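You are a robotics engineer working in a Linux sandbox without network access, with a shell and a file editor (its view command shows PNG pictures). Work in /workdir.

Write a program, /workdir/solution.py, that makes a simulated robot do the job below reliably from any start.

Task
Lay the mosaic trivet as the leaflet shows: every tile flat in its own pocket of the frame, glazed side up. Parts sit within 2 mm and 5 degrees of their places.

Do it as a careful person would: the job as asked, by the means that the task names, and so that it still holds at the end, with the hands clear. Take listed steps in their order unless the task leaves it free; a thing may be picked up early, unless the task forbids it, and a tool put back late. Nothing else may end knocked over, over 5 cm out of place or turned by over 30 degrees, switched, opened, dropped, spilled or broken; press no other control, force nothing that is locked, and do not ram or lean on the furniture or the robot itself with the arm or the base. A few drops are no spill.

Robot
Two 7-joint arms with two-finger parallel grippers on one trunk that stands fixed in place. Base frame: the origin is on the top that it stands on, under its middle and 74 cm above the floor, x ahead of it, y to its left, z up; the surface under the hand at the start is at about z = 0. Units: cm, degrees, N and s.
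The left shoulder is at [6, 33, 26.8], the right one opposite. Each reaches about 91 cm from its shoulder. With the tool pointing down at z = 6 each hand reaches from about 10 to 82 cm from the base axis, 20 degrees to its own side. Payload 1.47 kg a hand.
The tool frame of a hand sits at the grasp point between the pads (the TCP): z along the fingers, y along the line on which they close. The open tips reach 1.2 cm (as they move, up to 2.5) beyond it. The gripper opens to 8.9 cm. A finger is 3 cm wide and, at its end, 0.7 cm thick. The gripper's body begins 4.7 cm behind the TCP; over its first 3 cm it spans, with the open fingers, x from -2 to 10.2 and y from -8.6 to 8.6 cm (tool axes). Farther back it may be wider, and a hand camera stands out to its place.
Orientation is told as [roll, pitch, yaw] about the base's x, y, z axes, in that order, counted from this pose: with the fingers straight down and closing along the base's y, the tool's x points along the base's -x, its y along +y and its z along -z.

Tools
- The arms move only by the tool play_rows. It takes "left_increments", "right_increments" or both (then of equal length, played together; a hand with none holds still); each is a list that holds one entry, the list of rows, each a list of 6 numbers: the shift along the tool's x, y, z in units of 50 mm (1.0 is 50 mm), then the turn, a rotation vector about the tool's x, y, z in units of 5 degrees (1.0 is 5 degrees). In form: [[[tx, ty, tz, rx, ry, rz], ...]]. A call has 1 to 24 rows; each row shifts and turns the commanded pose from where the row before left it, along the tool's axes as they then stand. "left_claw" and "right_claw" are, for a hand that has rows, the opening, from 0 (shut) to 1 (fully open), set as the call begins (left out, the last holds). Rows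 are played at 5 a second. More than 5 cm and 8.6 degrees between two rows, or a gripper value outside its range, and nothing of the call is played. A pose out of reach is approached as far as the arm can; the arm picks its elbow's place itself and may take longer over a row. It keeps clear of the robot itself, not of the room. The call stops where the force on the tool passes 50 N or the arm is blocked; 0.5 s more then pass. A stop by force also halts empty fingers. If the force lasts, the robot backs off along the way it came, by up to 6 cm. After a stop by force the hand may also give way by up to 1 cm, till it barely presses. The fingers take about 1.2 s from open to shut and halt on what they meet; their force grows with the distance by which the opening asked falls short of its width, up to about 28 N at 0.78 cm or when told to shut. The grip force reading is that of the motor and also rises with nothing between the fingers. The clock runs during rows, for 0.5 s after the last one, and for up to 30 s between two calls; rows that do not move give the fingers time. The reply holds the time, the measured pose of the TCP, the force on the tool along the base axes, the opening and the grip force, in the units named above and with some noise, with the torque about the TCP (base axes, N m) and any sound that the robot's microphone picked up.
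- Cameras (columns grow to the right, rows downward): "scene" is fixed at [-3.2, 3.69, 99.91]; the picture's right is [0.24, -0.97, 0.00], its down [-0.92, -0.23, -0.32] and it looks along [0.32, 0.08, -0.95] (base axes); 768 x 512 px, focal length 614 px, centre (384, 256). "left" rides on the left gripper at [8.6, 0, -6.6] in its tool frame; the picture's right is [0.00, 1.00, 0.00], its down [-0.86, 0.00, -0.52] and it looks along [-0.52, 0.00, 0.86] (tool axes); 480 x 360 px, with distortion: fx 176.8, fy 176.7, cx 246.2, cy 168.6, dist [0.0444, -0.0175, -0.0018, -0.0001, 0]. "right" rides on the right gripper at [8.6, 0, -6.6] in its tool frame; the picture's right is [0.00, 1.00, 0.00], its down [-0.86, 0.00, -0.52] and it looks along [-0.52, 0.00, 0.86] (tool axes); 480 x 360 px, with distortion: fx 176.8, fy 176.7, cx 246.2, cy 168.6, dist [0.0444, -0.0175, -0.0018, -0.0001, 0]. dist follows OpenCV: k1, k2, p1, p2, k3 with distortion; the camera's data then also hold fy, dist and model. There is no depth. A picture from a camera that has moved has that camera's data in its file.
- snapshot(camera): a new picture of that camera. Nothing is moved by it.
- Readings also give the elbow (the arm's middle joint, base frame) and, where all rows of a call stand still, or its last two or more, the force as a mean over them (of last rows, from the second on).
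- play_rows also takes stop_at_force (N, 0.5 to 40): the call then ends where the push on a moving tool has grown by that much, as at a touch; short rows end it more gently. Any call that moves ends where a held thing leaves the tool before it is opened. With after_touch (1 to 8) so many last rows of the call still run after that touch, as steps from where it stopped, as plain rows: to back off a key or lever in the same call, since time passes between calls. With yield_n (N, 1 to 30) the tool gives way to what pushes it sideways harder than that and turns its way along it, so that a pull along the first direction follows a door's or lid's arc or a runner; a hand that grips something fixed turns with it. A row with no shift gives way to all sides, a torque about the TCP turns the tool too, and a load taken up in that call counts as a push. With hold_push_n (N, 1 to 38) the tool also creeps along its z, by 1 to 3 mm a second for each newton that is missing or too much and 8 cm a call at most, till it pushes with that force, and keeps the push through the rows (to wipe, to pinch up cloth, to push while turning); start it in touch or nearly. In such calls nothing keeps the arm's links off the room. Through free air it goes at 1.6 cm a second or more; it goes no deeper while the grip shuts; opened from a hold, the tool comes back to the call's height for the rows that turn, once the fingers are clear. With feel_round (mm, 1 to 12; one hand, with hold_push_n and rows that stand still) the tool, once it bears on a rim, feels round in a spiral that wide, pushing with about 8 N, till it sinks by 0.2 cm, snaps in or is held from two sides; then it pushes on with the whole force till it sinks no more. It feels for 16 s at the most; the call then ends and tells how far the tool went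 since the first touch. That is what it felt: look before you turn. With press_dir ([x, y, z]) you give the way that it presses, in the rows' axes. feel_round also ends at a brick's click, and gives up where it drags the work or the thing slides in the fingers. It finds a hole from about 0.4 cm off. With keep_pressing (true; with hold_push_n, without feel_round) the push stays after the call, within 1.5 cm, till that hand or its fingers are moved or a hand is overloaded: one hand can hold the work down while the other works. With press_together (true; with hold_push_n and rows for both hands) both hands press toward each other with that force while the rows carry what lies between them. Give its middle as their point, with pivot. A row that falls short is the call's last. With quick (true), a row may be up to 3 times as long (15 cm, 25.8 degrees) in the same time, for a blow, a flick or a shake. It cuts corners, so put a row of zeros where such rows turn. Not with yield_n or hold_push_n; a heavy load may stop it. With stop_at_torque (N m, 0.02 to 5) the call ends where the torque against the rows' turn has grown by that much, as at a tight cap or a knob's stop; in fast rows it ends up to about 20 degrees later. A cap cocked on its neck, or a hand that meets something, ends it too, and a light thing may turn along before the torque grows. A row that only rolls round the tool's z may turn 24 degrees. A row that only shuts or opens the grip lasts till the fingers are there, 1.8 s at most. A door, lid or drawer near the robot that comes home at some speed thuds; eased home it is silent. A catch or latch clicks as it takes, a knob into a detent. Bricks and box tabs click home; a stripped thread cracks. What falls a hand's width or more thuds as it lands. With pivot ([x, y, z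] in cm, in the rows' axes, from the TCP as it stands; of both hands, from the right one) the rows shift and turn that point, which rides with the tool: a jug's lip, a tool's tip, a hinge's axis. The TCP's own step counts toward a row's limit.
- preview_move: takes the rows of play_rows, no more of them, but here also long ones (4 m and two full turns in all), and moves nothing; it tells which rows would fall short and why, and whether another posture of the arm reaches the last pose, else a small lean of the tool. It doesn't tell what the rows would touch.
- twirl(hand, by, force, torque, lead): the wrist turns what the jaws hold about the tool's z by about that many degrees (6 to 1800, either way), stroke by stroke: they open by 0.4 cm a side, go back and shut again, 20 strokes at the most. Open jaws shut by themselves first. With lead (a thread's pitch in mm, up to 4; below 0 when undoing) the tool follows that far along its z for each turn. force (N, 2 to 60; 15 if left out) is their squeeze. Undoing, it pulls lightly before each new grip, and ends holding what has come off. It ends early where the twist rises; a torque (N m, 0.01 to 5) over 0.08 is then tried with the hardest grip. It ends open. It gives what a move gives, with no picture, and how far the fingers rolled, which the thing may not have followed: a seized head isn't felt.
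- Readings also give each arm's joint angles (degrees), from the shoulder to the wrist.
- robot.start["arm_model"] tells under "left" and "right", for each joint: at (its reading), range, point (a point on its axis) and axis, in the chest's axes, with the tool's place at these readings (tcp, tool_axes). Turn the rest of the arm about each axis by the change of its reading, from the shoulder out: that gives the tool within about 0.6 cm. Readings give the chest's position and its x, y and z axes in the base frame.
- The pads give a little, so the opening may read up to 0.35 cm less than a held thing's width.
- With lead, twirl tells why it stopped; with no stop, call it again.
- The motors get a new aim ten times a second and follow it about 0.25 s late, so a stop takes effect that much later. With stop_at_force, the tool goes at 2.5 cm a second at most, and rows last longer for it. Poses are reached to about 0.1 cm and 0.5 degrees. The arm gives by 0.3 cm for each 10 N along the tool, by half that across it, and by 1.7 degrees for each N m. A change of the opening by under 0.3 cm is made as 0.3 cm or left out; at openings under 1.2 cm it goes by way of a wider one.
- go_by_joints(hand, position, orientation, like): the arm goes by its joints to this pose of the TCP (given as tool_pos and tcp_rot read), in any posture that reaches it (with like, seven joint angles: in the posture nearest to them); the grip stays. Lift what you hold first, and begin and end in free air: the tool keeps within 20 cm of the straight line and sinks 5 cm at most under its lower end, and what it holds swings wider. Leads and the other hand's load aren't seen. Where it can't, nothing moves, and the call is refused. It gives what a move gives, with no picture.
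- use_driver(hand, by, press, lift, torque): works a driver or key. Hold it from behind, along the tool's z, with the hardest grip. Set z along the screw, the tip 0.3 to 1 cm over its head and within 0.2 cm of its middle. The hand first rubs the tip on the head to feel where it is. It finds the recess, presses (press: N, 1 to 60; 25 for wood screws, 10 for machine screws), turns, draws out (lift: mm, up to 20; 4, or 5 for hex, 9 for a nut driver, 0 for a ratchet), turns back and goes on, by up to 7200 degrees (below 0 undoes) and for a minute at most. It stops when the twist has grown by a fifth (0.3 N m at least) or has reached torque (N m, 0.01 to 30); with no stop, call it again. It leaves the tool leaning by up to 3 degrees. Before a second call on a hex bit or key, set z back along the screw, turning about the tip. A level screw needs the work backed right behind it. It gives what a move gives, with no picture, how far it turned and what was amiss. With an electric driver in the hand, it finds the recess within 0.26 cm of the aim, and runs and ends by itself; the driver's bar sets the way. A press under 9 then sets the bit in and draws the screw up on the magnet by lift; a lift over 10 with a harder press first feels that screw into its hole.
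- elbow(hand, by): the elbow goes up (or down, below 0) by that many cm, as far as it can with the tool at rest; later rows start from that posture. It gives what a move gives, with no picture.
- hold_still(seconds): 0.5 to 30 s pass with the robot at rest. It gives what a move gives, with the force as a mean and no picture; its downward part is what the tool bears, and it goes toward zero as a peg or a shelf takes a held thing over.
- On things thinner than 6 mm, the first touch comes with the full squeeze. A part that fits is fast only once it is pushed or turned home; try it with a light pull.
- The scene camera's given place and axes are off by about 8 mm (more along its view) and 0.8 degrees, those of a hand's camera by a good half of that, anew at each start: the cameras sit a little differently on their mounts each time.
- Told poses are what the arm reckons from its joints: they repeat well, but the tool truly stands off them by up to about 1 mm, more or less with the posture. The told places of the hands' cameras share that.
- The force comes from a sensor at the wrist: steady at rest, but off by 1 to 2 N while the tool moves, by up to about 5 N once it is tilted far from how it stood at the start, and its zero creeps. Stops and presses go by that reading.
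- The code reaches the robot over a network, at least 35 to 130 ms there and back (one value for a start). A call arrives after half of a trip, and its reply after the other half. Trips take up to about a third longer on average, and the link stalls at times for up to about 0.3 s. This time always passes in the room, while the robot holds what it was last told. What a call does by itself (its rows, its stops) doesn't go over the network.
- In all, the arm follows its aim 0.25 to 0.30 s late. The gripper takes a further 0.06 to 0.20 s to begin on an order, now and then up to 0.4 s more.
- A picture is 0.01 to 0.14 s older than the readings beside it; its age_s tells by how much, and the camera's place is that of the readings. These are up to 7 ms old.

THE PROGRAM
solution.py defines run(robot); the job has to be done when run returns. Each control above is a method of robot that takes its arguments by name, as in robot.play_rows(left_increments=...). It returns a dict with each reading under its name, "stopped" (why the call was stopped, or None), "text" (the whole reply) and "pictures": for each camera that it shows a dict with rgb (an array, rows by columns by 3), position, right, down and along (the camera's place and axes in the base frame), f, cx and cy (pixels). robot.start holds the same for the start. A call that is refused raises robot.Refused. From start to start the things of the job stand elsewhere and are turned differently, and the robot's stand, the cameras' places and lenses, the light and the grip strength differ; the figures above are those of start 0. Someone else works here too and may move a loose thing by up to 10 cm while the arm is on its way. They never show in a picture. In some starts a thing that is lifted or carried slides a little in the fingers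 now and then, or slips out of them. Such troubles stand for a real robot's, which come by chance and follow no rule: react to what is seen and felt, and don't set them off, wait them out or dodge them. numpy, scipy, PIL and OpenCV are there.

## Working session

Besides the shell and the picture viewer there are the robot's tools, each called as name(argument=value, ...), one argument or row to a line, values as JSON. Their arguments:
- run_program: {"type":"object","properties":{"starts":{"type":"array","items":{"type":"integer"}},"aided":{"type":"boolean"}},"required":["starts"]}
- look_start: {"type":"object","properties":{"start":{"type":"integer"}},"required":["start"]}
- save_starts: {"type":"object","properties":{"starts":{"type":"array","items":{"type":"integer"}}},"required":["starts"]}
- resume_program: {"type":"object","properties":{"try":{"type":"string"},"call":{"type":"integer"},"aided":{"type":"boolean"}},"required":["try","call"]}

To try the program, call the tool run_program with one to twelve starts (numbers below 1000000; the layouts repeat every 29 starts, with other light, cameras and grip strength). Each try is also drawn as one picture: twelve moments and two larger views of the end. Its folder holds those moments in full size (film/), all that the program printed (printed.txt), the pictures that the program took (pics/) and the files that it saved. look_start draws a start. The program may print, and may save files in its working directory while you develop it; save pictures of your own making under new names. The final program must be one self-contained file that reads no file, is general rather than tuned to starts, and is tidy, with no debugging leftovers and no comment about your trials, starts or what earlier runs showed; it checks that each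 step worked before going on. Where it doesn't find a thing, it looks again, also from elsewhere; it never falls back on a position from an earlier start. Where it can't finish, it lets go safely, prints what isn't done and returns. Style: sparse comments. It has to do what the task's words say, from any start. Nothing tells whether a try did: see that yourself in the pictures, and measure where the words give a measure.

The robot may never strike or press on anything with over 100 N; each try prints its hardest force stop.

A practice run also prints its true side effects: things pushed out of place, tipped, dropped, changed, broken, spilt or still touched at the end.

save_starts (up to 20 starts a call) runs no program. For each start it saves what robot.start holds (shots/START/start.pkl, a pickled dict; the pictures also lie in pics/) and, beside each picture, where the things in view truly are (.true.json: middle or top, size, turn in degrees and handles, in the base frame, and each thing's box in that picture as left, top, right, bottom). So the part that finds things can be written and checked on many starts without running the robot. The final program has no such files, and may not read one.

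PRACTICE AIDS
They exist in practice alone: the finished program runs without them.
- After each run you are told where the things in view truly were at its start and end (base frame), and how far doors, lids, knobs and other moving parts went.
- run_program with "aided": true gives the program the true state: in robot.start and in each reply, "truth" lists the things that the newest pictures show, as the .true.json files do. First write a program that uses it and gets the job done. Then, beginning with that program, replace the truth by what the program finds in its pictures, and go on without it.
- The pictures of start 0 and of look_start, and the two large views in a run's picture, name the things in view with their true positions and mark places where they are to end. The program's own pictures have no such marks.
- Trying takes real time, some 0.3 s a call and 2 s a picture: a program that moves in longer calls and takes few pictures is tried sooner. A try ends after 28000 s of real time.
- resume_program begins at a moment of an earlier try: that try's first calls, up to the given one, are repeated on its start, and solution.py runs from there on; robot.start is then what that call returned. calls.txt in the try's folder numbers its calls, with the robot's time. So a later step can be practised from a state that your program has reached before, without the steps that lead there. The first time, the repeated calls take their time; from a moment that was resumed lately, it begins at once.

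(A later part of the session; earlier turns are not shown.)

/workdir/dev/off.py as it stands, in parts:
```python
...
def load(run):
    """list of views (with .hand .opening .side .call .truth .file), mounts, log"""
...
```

```bash
cd /workdir && cat dev/p4.py; cat dev/rec.py dev/ed.py dev/calls.py dev/off.py dev/mont.py; ls runs dev
```

```text
# ---------------------------------------------------------------- the job

FLAT = [1, 1, 0.001, 0.001, 0.001, 10]
FEELER = 1.3


def over(T, z, opening=FEELER):
    """The level hand's pose with its fingertips at height z above a place."""
    return level(T, z + tip_reach(opening))


def finger_prints(T, inner, outer, margin):
    ys = np.linspace(inner, outer, 5)
    return apply(T, grid(np.linspace(-1.5 - margin, 1.5 + margin, 9), np.r_[ys, -ys]))


@dataclass
class Plan:
    """Who takes which tile where; the turns are the hand's, against the tile and against the pocket."""
    arm: Arm
    flipped: bool
    tile: Tile
    pocket: Pocket
    take_turn: int
    lay_turn: int
    depth: float
    ahead: float


class Job:
    def __init__(self, robot):
        self.robot = robot
        self.arms = [Arm(robot, 'left'), Arm(robot, 'right')]
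        self.frame = self.leaflet = None
        self.pockets, self.trays, self.tiles = [], [], []

    # ---- where the hands can go

    def relief(self, points, without=None):
        """The height of what is known to lie at these points."""
        blocks = [(T @ pose(z=dz), half - inset) for T, half in self.trays
                  for dz, inset in ((0, -0.2), (TRAY_FLOOR - TRAY_RIM, 0.8))]
        blocks += [(self.frame, OUTER), (self.frame @ pose(OUTER), 3),
                   (self.frame @ pose(z=RIB_HEIGHT - POCKET_DEPTH), INNER - 0.1)]
        blocks += [(self.frame @ p.pose, half_of(p.cells)) for p in self.pockets if p.filled]
        blocks += [(t.pose, half_of(t.cells)) for t in self.tiles if t is not without]
        height = np.zeros(len(points))
        for T, half in blocks:
            height[(abs((points - T[:3, 3])[:, :2] @ T[:2, :2]) < half).all(1)] = T[2, 3]
        return height

    def allows(self, arm, flipped, *poses):
        """Whether the arm reaches these poses, clear of the leaflet and of the robot's own stand."""
        for T in poses:
            if not arm.reaches(T, flipped):
                return False
            body = apply(T, HAND_OUTLINE)
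            if min(np.linalg.norm(body[:, :2] - post, axis=1).min() for post in [(0, 0), self.arms[0].base,
                                                                                 self.arms[1].base]) < 9:
                return False
            if self.leaflet is not None:
                wrist = pose(*T[:3, 3], arm.polar(T)[1]) @ pose(7.6 if flipped else 0)
                body = np.r_[body, apply(wrist, grid((0, 5), (-7, 7), (21,)))]
                up, right, out = apply(np.linalg.inv(self.leaflet @ CARD_FACE), body).T
                if np.max([out, abs(right) - CARD_WIDTH / 2, up - CARD_HEIGHT], 0).min() < 1.2:
                    return False
        return True

    def effort(self, arm, flipped):
        return 2 * (arm is not self.arm) + 6 * (arm.flipped != flipped)

    def engage(self, arm, flipped):
        for other in self.arms:
            if other is not arm:
                other.park()
        if arm.flipped != flipped:
            arm.park(flipped)
        self.arm = arm

    def travel(self, goal, opening=None):
        """Go to a pose, passing above everything on the table."""
        arm = self.arm
        up, across = (pose(z=max(0, TRAVEL - T[2, 3])) @ T for T in (arm.aim, goal))
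        arm.move(up, across, opening=opening, rest=2)
        arm.raise_elbow()
        if across[2, 3] > goal[2, 3]:
            arm.move(goal, step=0.5, stop_at_force=5)

    def visit(self, choices, arms=None, opening=None):
        """Take the handiest arm to the first of these poses that it may go to."""
        ways = sorted(product(arms or self.arms, (True, False)), key=lambda way: self.effort(*way))
        for (arm, flipped), goal in product(ways, choices):
            if self.allows(arm, flipped, goal):
                self.engage(arm, flipped)
                self.travel(goal, opening)
                return goal
        raise Setback('no arm reaches the place')

    def facing(self, T, z, ahead=0.0, slant=0.0, step=30):
        """Hand poses all round a place, those that face away from the robot first."""
        poses = [level(T, z) @ pose(yaw=turn + slant) @ pose(ahead) for turn in range(0, 360, step)]
        return sorted(poses, key=lambda H: abs(yaw_of(H)))

    def feel(self, T, top):
        """The height at which the fingertips, which hover above, meet a surface."""
        if not self.arm.touch(over(T, top - 0.4)):
            raise Setback('nothing was felt where a surface was seen')
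        return self.arm.tips()

    # ---- finding things

    def find_frame(self):
        for x, y in ((28, 14), (28, -8), (28, 36), (20, 14), (38, 0), (28, -30)):
            self.visit(self.facing(pose(x, y), 26, slant=8), opening=FULL_OPEN)
            view = self.arm.look()
            score, frame = spot_frame(view, x + 8, y, 24)
            frame = fit_rim(view, frame, [1, 1, 1, 1, 1, 3]) if score > 0.35 else None
            if frame is not None:
                self.frame = level(frame, RIM_HEIGHT)
                self.trays = self.trays or spot_trays(view, level(frame, TRAY_RIM))
                return
        raise Setback('the frame is nowhere to be seen')

    def calibrate(self, arm):
        """Learn how the hand's camera sits by viewing the frame from several sides and touching its rim."""
        self.visit(self.facing(self.frame, 15, -1, -8), [arm], 3.0)
        views = [arm.look()]
        guess = spot_frame(views[0], *self.frame[:2, 3], 14)[1]
        stands = [level(guess, 8) @ pose(yaw=turn) @ pose(*shift) for turn, shift in CALIBRATION_STANDS]
        for stand in stands:
            if self.allows(arm, arm.flipped, stand):
                self.travel(stand)
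                views.append(arm.look())
        frames = [fit_rim(view, guess, [1, 1, 1, 1, 1, 3], (22, 10, 4, 2)) for view in views]
        print('calib', len(views), [T is not None for T in frames])
        views, frames = ([item for item, T in zip(items, frames) if T is not None] for items in (views, frames))
        if len(views) < 4:
            raise Setback('the frame was not seen well enough')
        mount, self.frame = fit_mount(views, frames, arm.mount)
        spot = self.visit(self.facing(self.frame, RIM_HEIGHT + 3.1, -(OUTER + INNER) / 2, step=90), [arm], FEELER)
        rim = self.feel(spot, RIM_HEIGHT)
        arm.lift(TRAVEL)
        arm.mount = pose(z=rim - RIM_HEIGHT) @ mount
        arm.rim, arm.calibrated = rim, True
        print('mount', untwist(arm.mount), untwist(self.frame), 'rim', rim)
        LOG.append(('mount', arm.side, (arm.mount, self.frame)))
        self.pockets = self.pockets or read_pockets(views, self.frame)

    def study_leaflet(self):
        near = pose(*self.frame[:2, 3]) @ pose(17)
        for x, y in ((-11, -12), (-13, -3), (-13, -22), (-18, 8), (-20, -12)):
            self.visit([H @ twist([0, 0, 0, 0, -25, 0]) for H in self.facing(near @ pose(x, y), 17)[:3]],
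                       opening=FULL_OPEN)
            with suppress(Setback):
                self.leaflet = read_leaflet(self.arm.look(), near, self.pockets)
                return
        raise Setback('the leaflet cannot be read')

    def survey(self, place, reach=17):
        self.visit(self.facing(place, 20, -3), opening=FULL_OPEN)
        view = self.arm.look()
        for tray in spot_trays(view, level(place, TRAY_RIM)):
            if apart(tray[0], place) < 5:
                self.trays = [t for t in self.trays if apart(t[0], place) > 15] + [tray]
        tiles = spot_tiles(view, level(place, TRAY_FLOOR + THICK), reach)
        white = max([t.light for t in tiles] + [200])
        for tile in tiles:
            tile.shade = 'white' if tile.light > 0.87 * white else 'grey' if tile.light > 0.36 * white else 'black'
        print('survey', [(t.cells, t.shade, round(t.light), round(t.score, 1)) for t in tiles])
        self.tiles = [t for t in self.tiles if apart(t.pose, place) > reach] + tiles

    # ---- one tile

    def plan(self, cells):
        best = (np.inf, None)
        for tile, take_turn in product(self.tiles, range(0, 360, 90)):
            pockets = [p for p in self.pockets if not p.filled and (p.cells, p.shade) == (tile.cells, tile.shade)]
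            if tile.cells != cells or not pockets:
                continue
            along, across = np.roll(half_of(cells), take_turn // 90)
            take = over(tile.pose @ pose(yaw=take_turn), tile.pose[2, 3] - 0.5)
            room = tile.pose[2, 3] - self.relief(finger_prints(take, across + 0.1, across + 1.4, 0.2), tile).max()
            for pocket, lay_turn in product(pockets, range(0, 360, 90)):
                if cells[0] != cells[1] and (lay_turn - take_turn) % 180:
                    continue
                seat = self.frame @ pocket.pose @ pose(yaw=lay_turn)
                lay = over(seat, seat[2, 3] - 0.5)
                free = seat[2, 3] - self.relief(finger_prints(lay, across - 0.15, across + 1.1, 0.15)).max()
                depth = max(0.26, min(0.5, free + 0.1, room - 0.15))
                for arm, flipped, ahead in product(self.arms, (True, False), (9.5 - along, 4)):
                    cost = (self.effort(arm, flipped) + 10 * (room < 0.4) + 10 * (room < 0.15) - 3 * depth
                            + 1.5 * (ahead == 4) + 0.2 * across + (abs(yaw_of(take)) + abs(yaw_of(lay))) / 180)
                    if cost < best[0] and self.allows(arm, flipped, take, lay, self.frame_stand(lay),
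                                                      level(take, TRAVEL) @ pose(yaw=8) @ pose(ahead)):
                        best = (cost, Plan(arm, flipped, tile, pocket, take_turn, lay_turn, depth, ahead))
        return best[1]

    def frame_stand(self, lay):
        return pose(*self.frame[:2, 3], TRAVEL, yaw_of(lay) + 6) @ pose(1)

    def take(self, plan):
        """Grip the tile by the upper part of its sides; returns its pose in the hand."""
        arm, tile, turn = plan.arm, plan.tile, pose(yaw=plan.take_turn)
        width = 2 * np.roll(half_of(tile.cells), plan.take_turn // 90)[1]
        self.engage(arm, plan.flipped)
        self.travel(level(tile.pose, TRAVEL) @ turn @ pose(yaw=8) @ pose(plan.ahead), FEELER)
        view = arm.look()
        near = [t for t in spot_tiles(view, tile.pose, 1.2) if t.cells == tile.cells]
        if not near:
            raise Setback('the tile is no longer where it was')
        guess = pose(*near[0].pose[:2, 3], tile.pose[2, 3] + arm.rim - RIM_HEIGHT, yaw_of(tile.pose) + wrap(yaw_of(near[0].pose) - yaw_of(tile.pose), 90))
        T, share = fit_tile([view], tile.cells, guess, FLAT)
        print('  look', untwist(T)[[0, 1, 5]], round(share, 2), round(near[0].light), round(near[0].score, 1))
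        H = T @ turn
        arm.move(level(H, TRAVEL - 1), over(H, T[2, 3] + 0.45), step=2.5)
        top = self.feel(H, T[2, 3])
        arm.move(over(H, top + 0.25), rest=0)
        arm.grip(width + 0.7)
        low = over(H, top - plan.depth, width)
        if arm.touch(low, 3):
            print('  blocked at', top - arm.tips())
            if top - arm.tips() < 0.12:
                raise Setback('there is no room for the fingers')
        else:
            arm.settle(low, (0.15, 0.15, 0.035))
        arm.grip(0)
        if abs(arm.opening - width) > 0.2:
            raise Setback('the fingers did not close on the tile')
        self.tiles.remove(tile)
        x, y, z = between(arm.hand, level(T, top))[:3, 3]
        print('  top', round(top, 2), 'held', np.r_[x, y, z + tip_reach(width)], arm.opening)
        return pose(x, 0, z, -plan.take_turn)

    def check_hold(self, view, cells, held, tag):
        arm = self.arm
        T = arm.hand @ held
        e = tile_edges(view, cells, T, 4)
        m = e.misses(T)
        local = apply(held, e.points)
        out = []
        for sx, low in ((-1, True), (-1, False), (1, False)):
            k = (abs(local[:, 1]) < arm.opening / 2 - 0.2) & (np.sign(local[:, 0]) == sx) & ((e.points[:, 2] < -0.5) == low)
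            out.append('%d %.2f±%.2f' % (k.sum(), sx * np.median(m[k]), np.std(m[k])) if k.any() else '-')
        print('  hold', tag, arm.opening, out)

    def lay(self, plan, held):
        arm, pocket = plan.arm, plan.pocket
        width = arm.opening
        turn = pose(yaw=plan.lay_turn - plan.take_turn) @ np.linalg.inv(held)
        arm.lift(TRAVEL)
        arm.move(self.frame_stand(self.frame @ pocket.pose @ turn), step=3, rest=2)
        view = arm.look()
        self.check_hold(view, pocket.cells, held, 'stand')
        view.hide(corners_of(pocket.cells, arm.hand @ held, 0.3))
        frame = fit_rim(view, level(self.frame, arm.rim), [1, 1, 0.03, 0.1, 0.1, 3])
        if frame is None:
            raise Setback('the frame has moved')
        print('  frame', untwist(frame))
        self.frame = level(frame, RIM_HEIGHT)
        seat = level(frame, arm.rim) @ pocket.pose
        home = seat @ turn
        arm.move(level(home, TRAVEL), home @ pose(z=1.2), step=2.5)
        view = arm.look()
        self.check_hold(view, pocket.cells, held, 'hover')
        view.hide(corners_of(pocket.cells, arm.hand @ held, 0.3))
        f2 = fit_rim(view, frame, [0.1, 0.1, 0.03, 0.1, 0.1, 0.1], (3, 2))
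        if f2 is not None: print('  again', untwist(between(frame @ pocket.pose @ turn, f2 @ pocket.pose @ turn)))
        above = 1.2
        for dx, dy in PECKS:
            arm.settle(home @ pose(dx, dy, above), (0.04, 0.04, 0.12))
            met = arm.touch(home @ pose(dx, dy, -0.25))
            at = untwist(between(home, arm.hand))
            print('  peck', dx, dy, met, at, arm.push)
            if at[2] < 0.35:
                break
            above = at[2] + 0.25
            arm.move(arm.aim @ pose(z=0.25), rest=0)
        arm.grip(width + 0.5)
        arm.move(over(home, seat[2, 3] + 0.6), step=0.5)
        arm.grip(FEELER)
        top = self.feel(home, seat[2, 3])
        print('  seated', round(top - seat[2, 3], 2))
        pocket.filled = True
        arm.lift(TRAVEL)


HAND_OUTLINE = np.r_[grid((-1.5, 1.5), (-3.6, 3.6), (-2.5,)), grid((-2, 2), (-8.6, 8.6), (4.7,)),
                     grid((-10.2,), (-2.5, 2.5), (4.7,)), grid((-4.5, 4.5), (-7, 7), (7.7,))]
CALIBRATION_STANDS = [(82, (-1, 0)), (-8, (-4, 5)), (-8, (3, -5)), (-50, (-1, 0)), (-100, (-1, 0))]
PECKS = [(0, 0), (.08, 0), (-.08, 0), (0, .08), (0, -.08), (.08, .08), (-.08, -.08), (.08, -.08), (-.08, .08), (.16, 0), (-.16, 0)]


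def run(robot):
    job = Job(robot)
    job.arms[1].park(False)
    job.arms[0].park(True)
    def cal(arm):
        for _ in range(3):
            try:
                return job.calibrate(arm)
            except Setback as e:
                print('SETBACK', e)
                job.find_frame()
    job.find_frame()
    cal(job.arms[0])
    job.study_leaflet()
    job.survey(max(job.trays, key=lambda t: t[0][1, 3])[0])
    cal(job.arms[1])
    job.survey(min(job.trays, key=lambda t: t[0][1, 3])[0])
    for cells in SIZES:
        for _ in range(12):
            plan = job.plan(cells)
            if plan is None:
                break
            print('PLAN', plan.arm.side, plan.flipped, plan.tile.cells, plan.tile.shade, plan.tile.pose[:2, 3], plan.pocket.pose[:2, 3], plan.take_turn, plan.lay_turn, plan.depth, plan.ahead)
            try:
                job.lay(plan, job.take(plan))
            except Setback as e:
                print('SETBACK', e)
                job.arm.look()
                job.arm.grip(job.arm.opening + 0.5)
                job.arm.lift(TRAVEL + 3)
                job.arm.look()
                job.survey(min(job.trays, key=lambda t: apart(t[0], plan.tile.pose))[0])
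    job.visit(job.facing(job.frame, 15, -1), opening=FULL_OPEN)
    job.arm.look()
    job.arm.park()




_run = run


def run(robot):
    import pickle, traceback
    log = []

    class Proxy:
        Refused = robot.Refused
        start = robot.start

        def __getattr__(self, name):
            def call(**kw):
                try:
                    r = getattr(robot, name)(**kw)
                except robot.Refused as e:
                    log.append((name, kw, str(e)))
                    raise
                log.append((name, kw, {**r, 'pictures': {c: {k: v for k, v in p.items() if k != 'rgb'} for c, p in r['pictures'].items()}}))
                return r
            return call
    import builtins
    out = open('trace.txt', 'w')

    def say(*a):
        n = '[%d]' % sum(isinstance(l[1], dict) for l in log)
        builtins.print(n, *a, file=out, flush=True)
        if str(a[0])[:1].isupper() and a[0] != 'PLAN':
            builtins.print(n, str(' '.join(map(str, a)))[:200])
    globals()['print'] = say
    globals()['LOG'] = log
    np.set_printoptions(suppress=True, linewidth=200, precision=3, legacy='1.25')
    try:
        _run(Proxy())
    finally:
        pickle.dump((robot.start, log), open('log.pkl', 'wb'))
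class F:
    def __init__(s,n): s.p=f'/workdir/dev/{n}.py'; s.t=open(s.p).read()
    def __enter__(s): return s
    def __exit__(s,e,*a):
        if e is None: open(s.p,'w').write(s.t)
    def rep(s,a,b,n=1):
        assert s.t.count(a)>=1 and (n==0 or s.t.count(a)==n),(s.t.count(a),a)
        s.t=s.t.replace(a,b)
    def cut(s,a,b,new):
        i=s.t.index(a); j=s.t.index(b,i+1) if b else len(s.t)
        s.t=s.t[:i]+new+s.t[j:]
import pickle,sys
s,log=pickle.load(open(f'/workdir/runs/{sys.argv[1]}/log.pkl','rb'))
log=[l for l in log if isinstance(l[1],dict)]
for k in range(int(sys.argv[2]),min(len(log),int(sys.argv[3]))+1):
    n,kw,r=log[k-1]
    side='left' if 'left' in str(kw) else 'right'
    if not isinstance(r,dict): print(k,n,'REFUSED',r); continue
    if n=='snapshot': print(k,n); continue
    print(k,n[:4],len(kw.get(side+'_increments',[[]])[0]),*[f'{a[-5:]}={round(b,2) if isinstance(b,float) else b}' for a,b in kw.items() if 'incr' not in a and a!='after_touch'],'T' if 'a touch' in r['text'] else '',(r['stopped'] or '')[:70],*[r.get(side+x) for x in ('_tool_pos','_tcp_rot','_wrist_force','_opening','_finger_force')+(('_joint angles',) if len(sys.argv)>4 else ())],*[(a,b) for a,b in r.items() if 'sound' in a or 'heard' in a])
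import pickle, glob, json, sys, os, cv2, numpy as np
sys.path.insert(0,'/workdir/dev')
from mont import mont
np.set_printoptions(suppress=True, linewidth=200, precision=3, legacy='1.25')
exec(open('/workdir/dev/p1.py').read()+open('/workdir/dev/p2.py').read()+open('/workdir/dev/p3.py').read())
def load(run):
    """list of views (with .hand .opening .side .call .truth .file), mounts, log"""
    start, log = pickle.load(open(f'/workdir/runs/{run}/log.pkl','rb'))
    files=sorted([f for f in glob.glob(f'/workdir/runs/{run}/pics/*.png') if '/000_' not in f], key=lambda f:int(os.path.basename(f).split('_')[0]))
    mounts={e[1]:e[2] for e in log if e[0]=='mount'}
    views=[]; last=start; k=0; n=0
    for name,kw,r in log:
        if not isinstance(kw,dict): continue
        n+=1
        if not isinstance(r,dict): continue
        if 'left_tool_pos' in r: last=r
        if name=='snapshot':
            side=kw['camera']; f=files[k]; k+=1
            if side=='scene': continue
            class Rb:
                def snapshot(s,camera): return {'pictures':{side:{**r['pictures'][side],'rgb':cv2.imread(f)[...,::-1]}}}
            Rb.start=start
            a=Arm(Rb(),side); a.read(last)
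            if side in mounts: a.mount=mounts[side][0]; a.calibrated=True
            v=a.look(); v.hand=a.hand; v.opening=a.opening; v.side=side; v.call=n; v.truth=r.get('truth'); v.file=f
            views.append(v)
    return views,mounts,log
def crop(v,T,half=70,k=4,gamma=0.6,cells=None,edges=None):
    c=v.pixels(T[:3,3]); M=np.array([[k,0,k*(half-c[0])],[0,k,k*(half*.75-c[1])]])
    im=255*(v.rgb[...,::-1]/255)**gamma; im[...,2]+=25*(1-v.seen)
    im=cv2.warpAffine(im.clip(0,255).astype(np.uint8),M,(2*half*k,int(1.5*half*k)),flags=cv2.INTER_CUBIC)
    P=lambda uv: tuple(int(x*16) for x in M@[*uv,1])
    if cells:
        for p in v.pixels(corners_of(cells,T)): cv2.circle(im,P(p),24,(0,255,255),-1,cv2.LINE_AA,4)
    if edges is not None:
        for p in edges.uv: cv2.circle(im,P(p),20,(0,0,255),-1,cv2.LINE_AA,4)
    return im
import sys, cv2, numpy as np
def mont(files, out, cols=3, w=480):
    ims=[]
    for f in files:
        im=cv2.imread(f) if isinstance(f,str) else f
        im=cv2.resize(im,(w,int(w*.75)),interpolation=cv2.INTER_AREA if im.shape[1]>w else cv2.INTER_CUBIC)
        if isinstance(f,str): cv2.putText(im,'/'.join(f.split('/')[-3:]).replace('/pics',''),(3,12),0,.4,(0,255,255),1)
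        ims.append(im)
    while len(ims)%cols: ims.append(np.zeros_like(ims[0]))
    cv2.imwrite(out,np.vstack([np.hstack(ims[i:i+cols]) for i in range(0,len(ims),cols)]))
if __name__=='__main__':
    mont(sys.argv[4:],sys.argv[1],int(sys.argv[2]),int(sys.argv[3]))
dev:
ba.pkl
ba.py
base.py
calls.py
ed.py
exp.py
leaf.py
mk.sh
mont.py
off.py
p1.py
p2.py
p3.py
p4.py
rec.py
survey.py
v0.py

runs:
003_start2
004_start0
005_start2
006_start0
007_start0
008_start12
008_start21
008_start27
008_start28
009_start12
009_start21
009_start27
009_start28
010_start21
010_start28
010_start32
010_start35
011_start0
012_start0
013_start0
014_start0
014_start1
014_start2
014_start3
015_start1
015_start2
015_start3
```

```bash
cd /workdir && ls runs/015_start1; head -120 runs/015_start1/trace.txt | cut -c1-220
```

```text
calls.txt
film
film.png
log.pkl
pics
printed.txt
solution.py
trace.txt
[18] elbow 15.812374252352498 [13.145  5.832 52.9  ]
[19] calib 6 [True, True, True, True, True, True]
[19] fit [-0.439  0.139 -0.741  0.179  0.294 -0.273 -0.371 -0.273  0.381  0.   ] [0.081 0.067 0.014 0.045 0.061 0.189] 0.9412780656303973 []
[19] fit [-0.42   0.137 -0.742  0.178  0.222 -0.143 -0.372 -0.275  0.231 -0.382] [0.089 0.058 0.014 0.045 0.061 0.186] 0.9437037037037037 [16, 16, 16, 16, 16, 16]
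[23] mount [ -8.917  -0.365   7.306 109.711 109.982  30.574] [34.5   15.047  2.1    0.     0.     0.013] rim 2.12
[27] survey [((2, 1), 'white', 194, 12.9), ((2, 1), 'white', 197, 8.8), ((1, 1), 'white', 200, 8.7), ((1, 1), 'black', 27, 7.4), ((2, 2), 'grey', 122, 5.7), ((2, 1), 'white', 195, 5.5), ((1, 1), 'black', 26, 5.4), ((1, 1
[39] calib 5 [True, True, True, True, True]
[39] fit [-0.106 -0.13   0.597  0.322  0.279 -0.577  0.07  -0.042  0.716  0.   ] [0.09  0.023 0.016 0.029 0.101 0.272] 0.9242424242424242 []
[39] fit [-0.04  -0.135  0.596  0.313  0.222 -0.533  0.091 -0.009  0.648 -0.614] [0.106 0.029 0.016 0.031 0.098 0.266] 0.9297597042513863 [16, 16, 16, 15, 16]
[43] mount [ -8.398  -0.104   6.06  109.457 110.428  30.303] [34.554 14.974  2.1    0.     0.     0.011] rim 2.09
[45] survey [((1, 1), 'white', 197, 11.4), ((2, 1), 'grey', 114, 5.8), ((2, 1), 'black', 27, 5.5), ((2, 1), 'black', 27, 5.2), ((2, 2), 'white', 202, 5.0), ((1, 1), 'grey', 128, 3.8), ((1, 1), 'grey', 130, 3.7), ((2, 2),
[45] PLAN right False (1, 1) grey [35.121 -3.151] [-1.3 -1.3] 180 0 0.5 8.3
[47]   look [ 35.119  -3.315 173.444] 1.0 53 15.6
[58]   top 1.41 held [-0.04  -0.017  0.48 ] 2.36
[61]   hold stand 2.36 ['12 -1.00±0.04', '11 -0.44±0.20', '11 0.87±0.07']
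[61]   frame [34.618 14.982  2.089  0.033  0.09  -0.087]
[63]   hold hover 2.36 ['12 -0.95±0.04', '11 -0.48±0.19', '11 0.90±0.06']
[63]   again [-0.017 -0.021 -0.019 -0.003  0.022 -0.082]
[64]   peck 0 0 True [-0.026  0.016  0.     0.     0.     0.087] 2.6
[68]   seated 0.01
[69] PLAN right False (1, 1) white [29.71  -7.913] [1.3 3.9] 180 0 0.5 8.3
[71]   look [29.798 -8.032 99.008] 1.0 180 18.6
[79]   top 1.41 held [0.    0.02  0.504] 2.36
[82]   hold stand 2.36 ['12 -1.22±0.11', '11 -0.88±0.09', '11 0.32±0.08']
[82]   frame [34.606 14.958  2.083  0.01   0.131 -0.115]
[84]   hold hover 2.36 ['12 -1.13±0.05', '11 -0.94±0.15', '11 0.32±0.07']
[84]   again [-0.026 -0.003 -0.005  0.018  0.02   0.013]
[85]   peck 0 0 True [ 0.026  0.004 -0.036  0.2    0.1    0.115] 2.2
[89]   seated -0.03
[90] PLAN right False (1, 1) grey [ 44.623 -17.365] [ 3.9 -1.3] 90 0 0.5 8.3
[93]   look [ 44.709 -17.534  91.291] 1.0 128 13.2
[99]   top 1.41 held [-0.024 -0.078  0.473] 2.36
[103]   hold stand 2.36 ['12 -1.76±0.05', '12 -1.51±0.11', '11 0.05±0.07']
[103]   frame [34.596 14.958  2.086  0.005  0.079 -0.048]
[105]   hold hover 2.36 ['12 -1.72±0.05', '12 -1.61±0.34', '11 -0.20±0.04']
[105]   again [ 0.018  0.01  -0.011  0.002  0.04  -0.054]
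[111]   peck 0 0 True [-0.02   0.046  0.123 -0.1   -0.     0.048] -0.2
[115]   seated 0.0
[116] PLAN left True (1, 1) white [34.89  48.677] [-6.5  1.3] 0 0 0.4999999999999999 8.3
[120]   look [34.986 48.745 -5.222] 1.0 156 21.8
[126]   top 1.4 held [0.031 0.055 0.494] 2.36
[129]   hold stand 2.36 ['12 -0.99±0.08', '11 -0.76±0.11', '11 0.03±0.06']
[129]   frame [34.536 15.04   2.107 -0.002  0.098 -0.023]
[131]   hold hover 2.36 ['12 -0.89±0.04', '11 -0.90±0.20', '11 0.06±0.03']
[131]   again [-0.008 -0.022 -0.007 -0.021 -0.005  0.037]
[135]   peck 0 0 True [ 0.025 -0.012  0.074 -0.1    0.2   -0.076] 0.3
[139]   seated -0.01
[140] PLAN left True (1, 1) black [34.784 33.41 ] [-3.9  6.5] 0 0 0.4999999999999999 8.3
[142]   look [35.015 33.343  3.867] 0.88 12 4.6
[148]   top 1.41 held [0.014 0.082 0.484] 2.36
[151]   hold stand 2.36 ['12 -0.77±0.10', '11 -0.85±0.05', '11 0.80±0.02']
[151]   frame [34.54  15.045  2.096  0.016  0.065 -0.046]
[153]   hold hover 2.36 ['12 -0.25±0.48', '11 -0.87±0.07', '11 0.80±0.01']
[153]   again [ 0.005 -0.036 -0.009  0.013  0.036  0.052]
[154]   peck 0 0 True [-0.011 -0.028  0.064  0.1    0.1    0.146] 3.0
[158]   seated -0.01
[159] PLAN left True (1, 1) grey [43.969 42.512] [-1.3 -6.5] 0 0 0.4999999999999999 8.3
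[161]   look [43.968 42.463 87.006] 0.94 143 10.4
[167]   top 1.39 held [ 0.044 -0.012  0.484] 2.36
[170]   hold stand 2.36 ['12 -1.07±0.06', '11 -0.83±0.07', '11 0.26±0.03']
[170]   frame [34.535 15.053  2.094  0.039  0.12  -0.037]
[172]   hold hover 2.36 ['12 -1.01±0.09', '11 -0.94±0.17', '11 0.20±0.08']
[172]   again [-0.055 -0.04   0.019  0.065 -0.074 -0.249]
[178]   peck 0 0 True [ 0.013  0.016  0.074 -0.2   -0.099 -0.363] 3.1
[182]   seated -0.01
[183] PLAN left True (1, 1) black [27.203 41.076] [-1.3 -3.9] 270 0 0.26 8.3
[185] elbow 16.215393036075906 [11.83   6.212 53.4  ]
[186]   look [27.293 41.03  89.891] 0.94 15 4.1
[192]   top 1.42 held [0.023 0.014 0.284] 2.36
[195]   hold stand 2.36 ['12 -0.81±0.06', '11 -0.48±0.14', '11 0.95±0.03']
[195]   frame [34.527 15.048  2.089  0.003  0.091 -0.033]
[197]   hold hover 2.36 ['-', '11 -0.35±0.18', '11 0.93±0.01']
[197]   again [-0.095  0.026  0.001  0.01  -0.093 -0.101]
[203]   peck 0 0 True [ 0.018  0.041  0.264  0.1    0.1   -0.067] 2.9
[207]   seated 0.0
[208] PLAN right False (1, 1) grey [ 46.534 -11.199] [ 6.5 -6.5] 270 0 0.26 8.3
[212]   look [ 46.673 -11.066 177.327] 1.0 135 13.4
[218]   top 1.44 held [-0.075 -0.019  0.264] 2.36
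[222]   hold stand 2.36 ['12 -0.79±0.05', '12 -0.64±0.18', '12 0.82±0.07']
[222]   frame [34.619 15.017  2.14   0.001  0.063 -0.102]
[224]   hold hover 2.36 ['12 -0.59±0.03', '12 -0.50±0.26', '12 0.84±0.04']
[224]   again [ 0.043 -0.     0.043  0.061 -0.04   0.082]
[225]   peck 0 0 True [0.019 0.015 0.064 0.2   0.    0.102] 2.6
[229]   seated 0.04
[230] PLAN right False (2, 1) grey [27.398 -3.222] [-6.5  5.2] 180 180 0.26 7.0
[232]   look [ 27.436  -3.303 173.135] 1.0 68 6.3
[238] SETBACK the fingers did not close on the tile
```

View /workdir/start0/pics/000_scene.png

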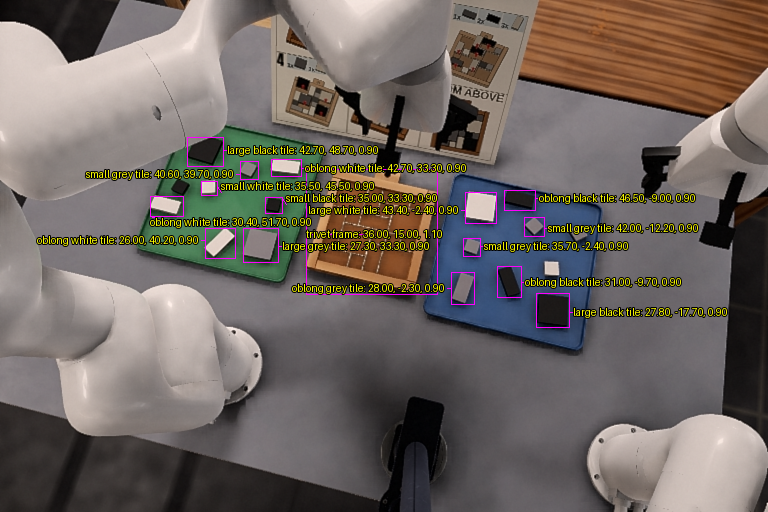

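```bash
cd /workdir && ls v | head -80; ls runs/015_start1/pics | head -40; python dev/calls.py 015_start1 230 240
```

```text
a.png
frames.png
h0.png
h1.png
m.png
sc0.png
sc1.png
sc2.png
000_left.json
000_left.png
000_right.json
000_right.png
000_scene.json
000_scene.png
008_left.json
008_left.png
011_left.json
011_left.png
013_left.json
013_left.png
016_left.json
016_left.png
018_left.json
018_left.png
020_left.json
020_left.png
024_left.json
024_left.png
032_left.json
032_left.png
035_left.json
035_left.png
040_right.json
040_right.png
042_right.json
042_right.png
045_right.json
045_right.png
047_right.json
047_right.png
050_right.json
050_right.png
058_right.json
058_right.png
061_right.json
061_right.png
078_right.json
078_right.png
230 play 3   [41.21, 8.52, 6.8] [0.1, 0.0, 0.0] [0.4, -0.3, -0.3] 1.24 0.1
231 play 7 _claw=0.15   [34.38, -3.0, 6.83] [-0.3, 0.1, 1.8] [-0.3, -0.4, -0.3] 1.24 0.1
232 snapshot
233 play 5   [27.44, -3.32, 4.45] [-0.2, 0.0, -6.8] [0.2, 0.2, -0.1] 1.24 0.0
234 play 18 force=1.5 T  [27.46, -3.33, 3.95] [-0.2, 0.0, -6.8] [0.6, -0.3, 1.0] 1.24 0.2
235 play 1   [27.42, -3.34, 4.15] [-0.2, 0.0, -6.8] [0.3, 0.0, -0.2] 1.24 0.1
236 play 5 _claw=0.35   [27.43, -3.31, 4.18] [0.2, 0.3, -6.8] [0.2, -0.2, -0.2] 3.04 0.1
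237 play 10 force=3   [27.47, -3.32, 3.72] [0.2, 0.3, -6.8] [0.2, 0.0, 0.2] 3.04 0.0
238 play 5 _claw=0.0   [27.46, -3.27, 3.87] [0.2, 0.0, -6.7] [-0.3, 0.4, 3.6] 0.0 21.8
239 snapshot
240 play 5 _claw=0.06   [27.47, -3.21, 3.87] [0.2, 0.0, -6.7] [-0.6, 0.0, 4.0] 0.12 0.0
```

```bash
cd /workdir && python dev/mont.py v/a.png 1 1200 runs/015_start1/pics/032_left.png; ls start0 start0/pics shots | head -60
```

```text
shots:
0
1
10
11
12
13
14
15
16
17
18
19
2
20
21
22
23
24
25
26
27
28
29
3
30
31
4
5
6
7
8
9

start0:
pics

start0/pics:
000_left.json
000_left.png
000_right.json
000_right.png
000_scene.json
000_scene.png
```

View /workdir/v/a.png

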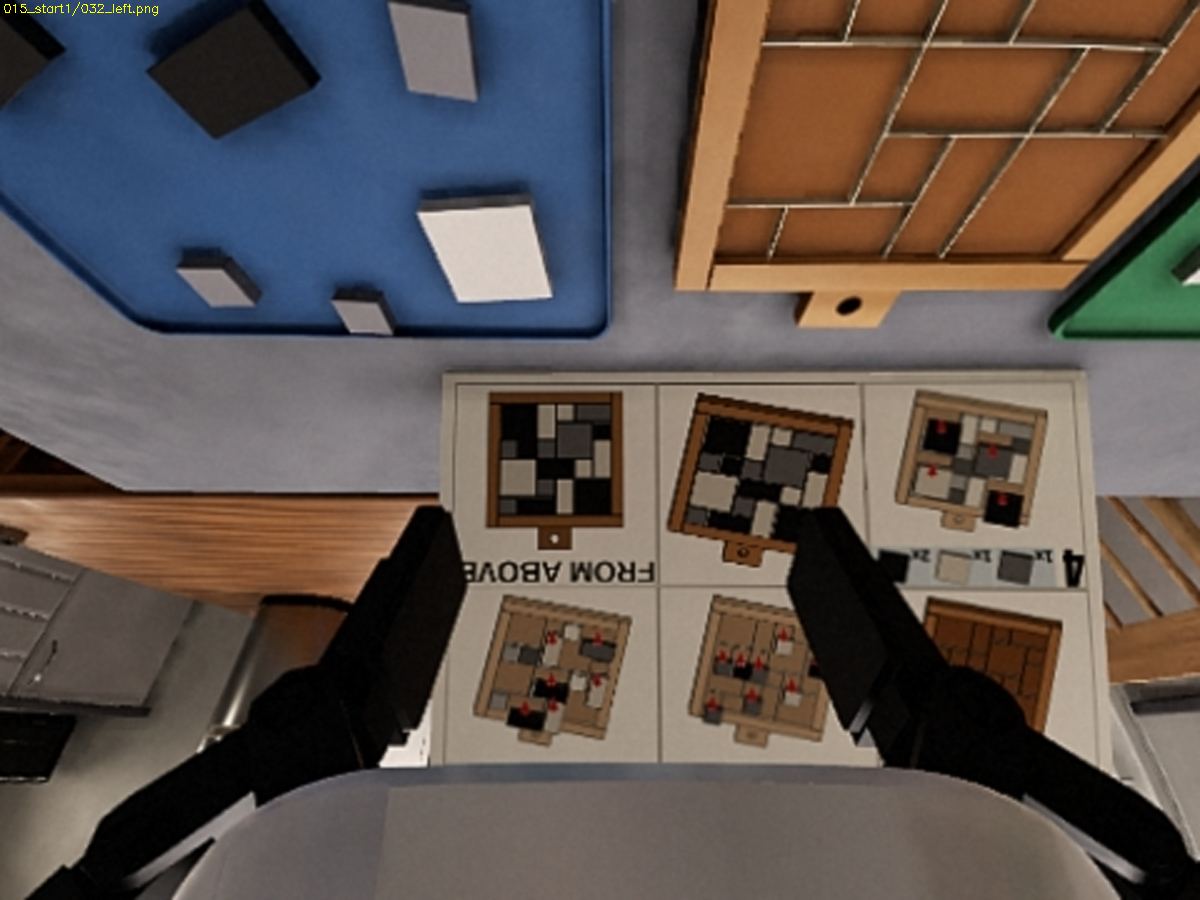

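```bash
cd /workdir && python - <<'E'
import pickle,numpy as np
s,log=pickle.load(open('runs/015_start2/log.pkl','rb'))
log=[l for l in log if isinstance(l[1],dict)]
print(s['arm_model']['left']['range'])
last=None
for k,(n,kw,r) in enumerate(log,1):
    if not isinstance(r,dict) or 'left_tool_pos' not in r or 'left' not in str(kw): continue
    q=np.array(r['left_joint angles'])
    if k>330 and (last is None or abs(q-last).max()>6):
        print(k,n[:5],len(kw.get('left_increments',[[]])[0]),r['left_tool_pos'],r['left_tcp_rot'][2],q.round().astype(int).tolist(),r['left_elbow']); last=q
print(log[454][2]['text'][:900])
E
grep -h -o '"tilt": [0-9.]*' shots/*/pics/*.true.json | sort | uniq -c
```

```text
[[-175.0, 175.0], [-116.0, 118.0], [-175.0, 175.0], [-3.0, 181.0], [-175.0, 175.0], [-95.0, 178.0], [-175.0, 175.0]]
357 play_ 10 [32.0, 50.65, 6.85] 62.3 [86, -33, -104, 134, 134, -48, 76] [10.01, 50.31, 50.7]
359 play_ 5 [28.86, 44.48, 4.43] 56.6 [87, -27, -99, 146, 135, -38, 81] [10.39, 47.18, 52.61]
365 play_ 4 [28.76, 44.52, 6.75] 56.5 [79, -26, -91, 146, 139, -42, 78] [8.6, 46.81, 53.1]
366 play_ 11 [30.53, 20.09, 6.76] 6.4 [140, -29, -96, 141, 136, -44, 84] [20.7, 38.69, 52.01]
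368 play_ 5 [24.3, 18.76, 6.04] 0.2 [138, -24, -86, 150, 140, -39, 87] [18.11, 36.69, 53.79]
381 play_ 15 [39.44, 31.56, 6.77] -75.7 [120, -59, -92, 133, 112, -68, -8] [23.19, 52.31, 41.51]
382 elbow 0 [39.43, 31.59, 6.78] -75.7 [132, -29, -116, 128, 142, -45, -34] [20.4, 42.01, 51.21]
384 play_ 5 [37.63, 38.24, 4.4] -83.6 [120, -31, -116, 132, 136, -42, -48] [18.7, 45.39, 50.69]
395 play_ 4 [37.68, 38.23, 6.89] -84.1 [115, -30, -110, 131, 139, -46, -50] [17.32, 45.71, 51.18]
396 play_ 15 [30.57, 19.99, 6.82] 6.2 [150, -18, -112, 138, 153, -38, 64] [17.7, 34.19, 54.11]
398 play_ 5 [29.53, 26.52, 6.01] 0.0 [123, -17, -97, 146, 150, -36, 51] [15.41, 38.01, 54.6]
411 play_ 18 [21.94, 60.72, 6.76] 92.5 [68, -26, -116, 130, 144, -44, 70] [4.71, 48.81, 52.03]
413 play_ 5 [22.33, 53.72, 4.32] 86.0 [71, -19, -112, 143, 146, -34, 73] [6.8, 45.51, 53.81]
419 play_ 4 [22.28, 53.7, 6.82] 86.0 [61, -18, -103, 142, 152, -38, 66] [5.7, 44.19, 54.4]
420 play_ 17 [30.37, 20.06, 6.81] 6.1 [141, -25, -100, 141, 141, -42, 77] [19.49, 37.2, 53.0]
422 play_ 4 [34.73, 21.34, 5.89] -0.1 [144, -33, -106, 135, 134, -46, 71] [22.79, 39.09, 50.62]
432 play_ 8 [44.58, 4.53, 6.83] 17.2 [175, -71, -101, 92, 109, -79, 101] [34.3, 30.18, 35.49]
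435 play_ 5 [38.19, 2.45, 4.46] 7.8 [175, -87, -89, 105, 94, -90, 108] [35.59, 30.2, 28.59]
444 play_ 4 [38.09, 2.54, 6.86] 7.7 [175, -79, -90, 105, 100, -87, 108] [35.11, 30.19, 32.09]
445 play_ 9 [30.5, 20.03, 6.81] 6.0 [138, -64, -85, 147, 109, -72, 109] [29.01, 46.61, 39.9]
447 play_ 5 [32.16, 14.84, 5.75] -0.1 [150, -66, -90, 138, 106, -72, 106] [31.79, 41.58, 38.89]
455 play_ 10 [31.25, 2.58, 6.82] 4.9 [175, -77, -90, 118, 102, -84, 118] [34.89, 30.1, 33.39]
458 play_ 3 [31.28, 2.58, 9.85] 4.9 [175, -68, -90, 117, 109, -81, 115] [33.6, 30.09, 37.61]
clock: 856.6
left_tool_pos: [31.25, 2.58, 6.82]
left_tcp_rot: [0.0, 0.0, 4.9]
left_wrist_force: [0.2, 0.2, 0.8]
left_moment: [-0.05, 0.05, 0.01]
left_opening: 1.32
left_finger_force: 0.0
left_joint angles: [175.4, -77.1, -89.5, 118.5, 101.6, -84.2, 118.3]
left_elbow: [34.89, 30.1, 33.39]
left hand out of reach, approached as far as the arm can: row 5 (row 5: joint 1 at its end (1 is at the shoulder); short by 2.9 cm and 2.0 degrees)
right_tool_pos: [30.43, -62.13, 29.77]
right_tcp_rot: [0.1, 0.2, -100.2]
right_wrist_force: [-0.8, -0.8, 0.5]
right_moment: [0.11, -0.12, -0.01]
right_opening: 1.28
right_finger_force: 0.1
right_joint angles: [-146.1, 51.8, 122.9, 121.3, -41.1, 92.4, -91.8]
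right_elbow: [-9.21, -48.51, 47.22]
left joints allow a turn about the tool's z of: [290.0, -50.0]
chest position: [0.0, -0.01, 26.8]
chest axes: [[1.0, -0.0001, 0.0], [0.0001, 1.0, 0.0], [0.0, 0.0, 1.0]]
   1536 "tilt": 0
```

```bash
cd /workdir && ls shots/3/pics; python - <<'E'
import json,glob
d=json.load(open('shots/3/pics/000_scene.true.json'))
print(type(d), (d if isinstance(d,dict) else d[:3]) if len(str(d))<1500 else str(d)[:1200])
for s in range(29):
    seen={}
    for f in glob.glob(f'shots/{s}/pics/*.true.json'):
        d=json.load(open(f)); d=d if isinstance(d,list) else d['things']
        for t in d: seen[(t['name'],tuple(t.get('centre',t.get('top',[]))))]=t
    print(s,sum('tile' in k[0] and 'tray' not in k[0] for k in seen),[k for k in seen if 'tile' not in k[0] or 'tray' in k[0]],end='; ')
E
```

```text
000_left.json
000_left.png
000_left.true.json
000_right.json
000_right.png
000_right.true.json
000_scene.json
000_scene.png
000_scene.true.json
<class 'dict'> {'time_s': 0.0, 'things': [{'name': 'trivet frame', 'centre': [36.0, 20.0, 1.1], 'size': [18.8, 21.8, 2.1], 'yaw': -90.0, 'tilt': 0, 'foot_top_z': [0.0, 2.1], 'box': [230, 197, 413, 340]}, {'name': 'large black tile', 'centre': [42.7, 53.7, 0.9], 'size': [5.0, 5.0, 1.0], 'yaw': -4.0, 'tilt': 0, 'foot_top_z': [0.4, 1.4], 'box': [200, 129, 240, 158]}, {'name': 'large white tile', 'centre': [43.1, 0.6, 0.9], 'size': [5.0, 5.0, 1.0], 'yaw': -92.0, 'tilt': 0, 'foot_top_z': [0.4, 1.4], 'box': [439, 277, 488, 320]}, {'name': 'large grey tile', 'centre': [27.3, 38.3, 0.9], 'size': [5.0, 5.0, 1.0], 'yaw': -88.0, 'tilt': 0, 'foot_top_z': [0.4, 1.4], 'box': [182, 214, 228, 250]}, {'name': 'large black tile', 'centre': [28.5, -10.8, 0.9], 'size': [5.0, 5.0, 1.0], 'yaw': -11.0, 'tilt': 0, 'foot_top_z': [0.4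, 1.4], 'box': [436, 390, 493, 443]}, {'name': 'oblong white tile', 'centre': [42.7, 38.3, 0.9], 'size': [5.0, 2.4, 1.0], 'yaw': -84.0, 'tilt': 0, 'foot_top_z': [0.4, 1.4], 'box': [264, 170, 296, 193]}, {'name': 'oblong black tile', 'centre': [44.5, -15.4, 0.9], 'size': [5.0, 2.4, 1.0], 'yaw': 94.0, 'tilt': 0, 'foot_top_z': [0.4, 1.4], 'box': [546, 338, 589, 372]}, {'name': 'oblong white tile
0 15 [('trivet frame', (36.0, 15.0, 1.1))]; 1 15 [('trivet frame', (36.0, 15.0, 1.1))]; 2 15 [('trivet frame', (31.0, 20.0, 1.1))]; 3 15 [('trivet frame', (36.0, 20.0, 1.1))]; 4 15 [('trivet frame', (31.0, 20.0, 1.1))]; 5 15 [('trivet frame', (36.0, 20.0, 1.1))]; 6 15 [('trivet frame', (36.0, 10.0, 1.1))]; 7 15 [('trivet frame', (36.0, 15.0, 1.1))]; 8 15 [('trivet frame', (31.0, 20.0, 1.1))]; 9 15 [('trivet frame', (31.0, 15.0, 1.1))]; 10 15 [('trivet frame', (31.0, 20.0, 1.1))]; 11 15 [('trivet frame', (31.0, 20.0, 1.1))]; 12 15 [('trivet frame', (36.0, 5.0, 1.1))]; 13 15 [('trivet frame', (31.0, 15.0, 1.1))]; 14 15 [('trivet frame', (31.0, 5.0, 1.1))]; 15 15 [('trivet frame', (31.0, 15.0, 1.1))]; 16 15 [('trivet frame', (36.0, 15.0, 1.1))]; 17 15 [('trivet frame', (31.0, 20.0, 1.1))]; 18 15 [('trivet frame', (31.0, 10.0, 1.1))]; 19 15 [('trivet frame', (36.0, 15.0, 1.1))]; 20 15 [('trivet frame', (31.0, 20.0, 1.1))]; 21 15 [('trivet frame', (36.0, 10.0, 1.1))]; 22 15 [('trivet frame', (36.0, 5.0, 1.1))]; 23 15 [('trivet frame', (31.0, 10.0, 1.1))]; 24 15 [('trivet frame', (36.0, 15.0, 1.1))]; 25 15 [('trivet frame', (31.0, 20.0, 1.1))]; 26 15 [('trivet frame', (31.0, 20.0, 1.1))]; 27 15 [('trivet frame', (36.0, 15.0, 1.1))]; 28 15 [('trivet frame', (38.0, 9.8, 1.1))]; 
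```

```bash
cd /workdir && for r in 014_start1 014_start2 014_start3 015_start1 015_start2 015_start3; do echo $r; python dev/calls.py $r 1 2000 | grep -B2 -E "left the|blocked|force on" | cut -c1-200; done; python dev/calls.py 015_start1 186 208
```

```text
014_start1
014_start2
014_start3
015_start1
239 snapshot
240 play 5 _claw=0.06   [27.47, -3.21, 3.87] [0.2, 0.0, -6.7] [-0.6, 0.0, 4.0] 0.12 0.0
241 play 6  stopped in row 3 (right hand): the held thing left the tool; the comma [27.38, -3.29, 6.23] [0.3, 0.0, -6.7] [0.2, -0.1, -0.3] 0.48 0.1
015_start2
222 play 1   [23.06, 48.28, 3.6] [-0.4, 0.1, 62.7] [0.3, -0.2, 0.0] 3.04 0.0
223 play 1   [23.13, 48.19, 3.69] [0.1, -0.1, 62.7] [0.1, 0.1, 0.0] 3.04 0.1
224 play 5 _claw=0.0  stopped in row 3 (left hand): the held thing left the tool; the comman [23.11, 48.2, 3.83] [0.1, 0.0, 62.7] [0.2, 0.1, 1.0] 0.0 23.1
--
261 play 5 _claw=0.0   [35.78, -16.4, 3.68] [0.2, -0.1, -30.4] [-0.4, -1.0, 0.7] 2.35 28.1
262 play 4   [35.78, -16.42, 6.82] [0.2, -0.1, -30.5] [-0.1, -0.6, 0.1] 2.35 28.1
263 play 15  stopped in row 5 (right hand): the held thing left the tool; the comma [34.08, -3.79, 6.8] [-0.3, 0.0, -13.4] [-0.7, -0.4, 0.7] 0.0 22.8
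015_start3
96 play 5 _claw=0.0   [36.4, -12.12, 3.44] [0.1, -0.1, -80.8] [-0.5, -0.2, 0.3] 2.37 27.5
97 play 4   [36.4, -12.13, 6.81] [0.1, -0.1, -80.8] [-0.3, -0.1, -0.2] 2.37 27.6
98 play 16  stopped in row 12 (right hand): the held thing left the tool; the comm [35.62, 14.96, 6.84] [0.3, 0.4, -6.4] [-0.3, 0.2, 0.0] 0.0 23.1
--
283 play 5 _claw=0.0   [27.81, 2.43, 3.8] [-0.1, -0.1, -13.1] [-2.5, -1.3, 6.5] 0.0 22.2
284 snapshot
285 play 5 _claw=0.06  stopped in row 3 (right hand): the held thing left the tool; the comma [27.82, 2.41, 3.85] [-0.1, 0.0, -13.1] [-0.7, -0.8, 1.7] 0.48 0.1
--
298 snapshot
299 play 5 _claw=0.06   [40.41, -5.94, 3.82] [-0.1, 0.0, -10.6] [-0.4, -0.6, 4.1] 0.15 0.0
300 play 6  stopped in row 3 (right hand): the held thing left the tool; the comma [40.35, -5.96, 6.14] [-0.2, 0.0, -10.6] [-0.4, -0.1, 0.1] 0.48 0.0
186 snapshot
187 play 6   [27.37, 41.01, 4.32] [-0.1, 0.0, 0.0] [0.2, -0.2, 0.2] 1.24 0.1
188 play 16 force=1.5 T  [27.36, 41.05, 3.92] [0.0, 0.1, 0.0] [-1.0, -0.3, 4.5] 1.24 0.1
189 play 1   [27.37, 41.04, 4.12] [-0.1, 0.0, 0.0] [-0.1, 0.1, -0.1] 1.24 0.1
190 play 5 _claw=0.35   [27.28, 41.01, 4.09] [-0.1, 0.0, 0.0] [0.3, -0.1, 0.0] 3.04 0.0
191 play 11 force=3   [27.27, 41.01, 3.63] [-0.1, 0.0, 0.0] [0.1, -0.3, -0.1] 3.04 0.0
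192 play 5 _claw=0.0   [27.27, 41.02, 3.64] [-0.1, 0.0, 0.0] [0.1, 0.1, 0.5] 2.36 27.9
193 play 4   [27.32, 41.02, 6.73] [0.0, -0.1, 0.0] [0.2, 0.0, 0.0] 2.36 27.9
194 play 12   [35.51, 15.12, 6.72] [0.2, 0.1, 5.6] [0.2, 0.3, -0.1] 2.36 27.9
195 snapshot
196 play 4   [33.13, 11.15, 5.87] [0.1, 0.1, -0.1] [0.2, -0.2, 0.0] 2.36 28.1
197 snapshot
198 play 1   [33.26, 11.2, 6.02] [0.1, 0.1, -0.1] [0.4, 0.0, 0.0] 2.36 28.0
199 play 1   [33.15, 11.17, 5.89] [0.1, 0.1, -0.1] [0.2, 0.0, -0.2] 2.36 27.8
200 play 1   [33.15, 11.09, 5.98] [-0.4, -0.1, 0.4] [0.3, -0.3, 0.2] 2.36 28.0
201 play 1   [33.25, 11.14, 5.97] [0.3, -0.3, -0.1] [0.2, 0.1, 0.0] 2.36 28.2
202 play 1   [33.29, 11.14, 5.87] [0.1, 0.1, -0.1] [-0.1, 0.0, 0.0] 2.36 28.1
203 play 23 force=1.5 T  [33.22, 11.19, 5.0] [0.1, 0.1, -0.1] [-0.5, 1.1, 2.9] 2.36 27.2
204 play 5 _claw=0.32   [33.24, 11.17, 4.98] [0.0, 0.0, -0.1] [1.0, -0.6, 2.7] 2.84 0.1
205 play 3   [33.19, 11.2, 5.64] [0.1, 0.1, -0.1] [-0.2, 0.3, 0.1] 2.84 0.1
206 play 5 _claw=0.15   [33.19, 11.21, 5.64] [-0.4, -0.1, -0.1] [0.0, 0.2, 0.2] 1.24 0.1
207 play 19 force=1.5 T  [33.15, 11.18, 5.02] [-0.3, -0.1, -0.1] [-0.2, 0.4, 3.1] 1.24 0.2
208 play 3   [33.18, 11.19, 6.76] [-0.4, -0.1, -0.1] [0.2, -0.2, 0.0] 1.24 0.0
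```

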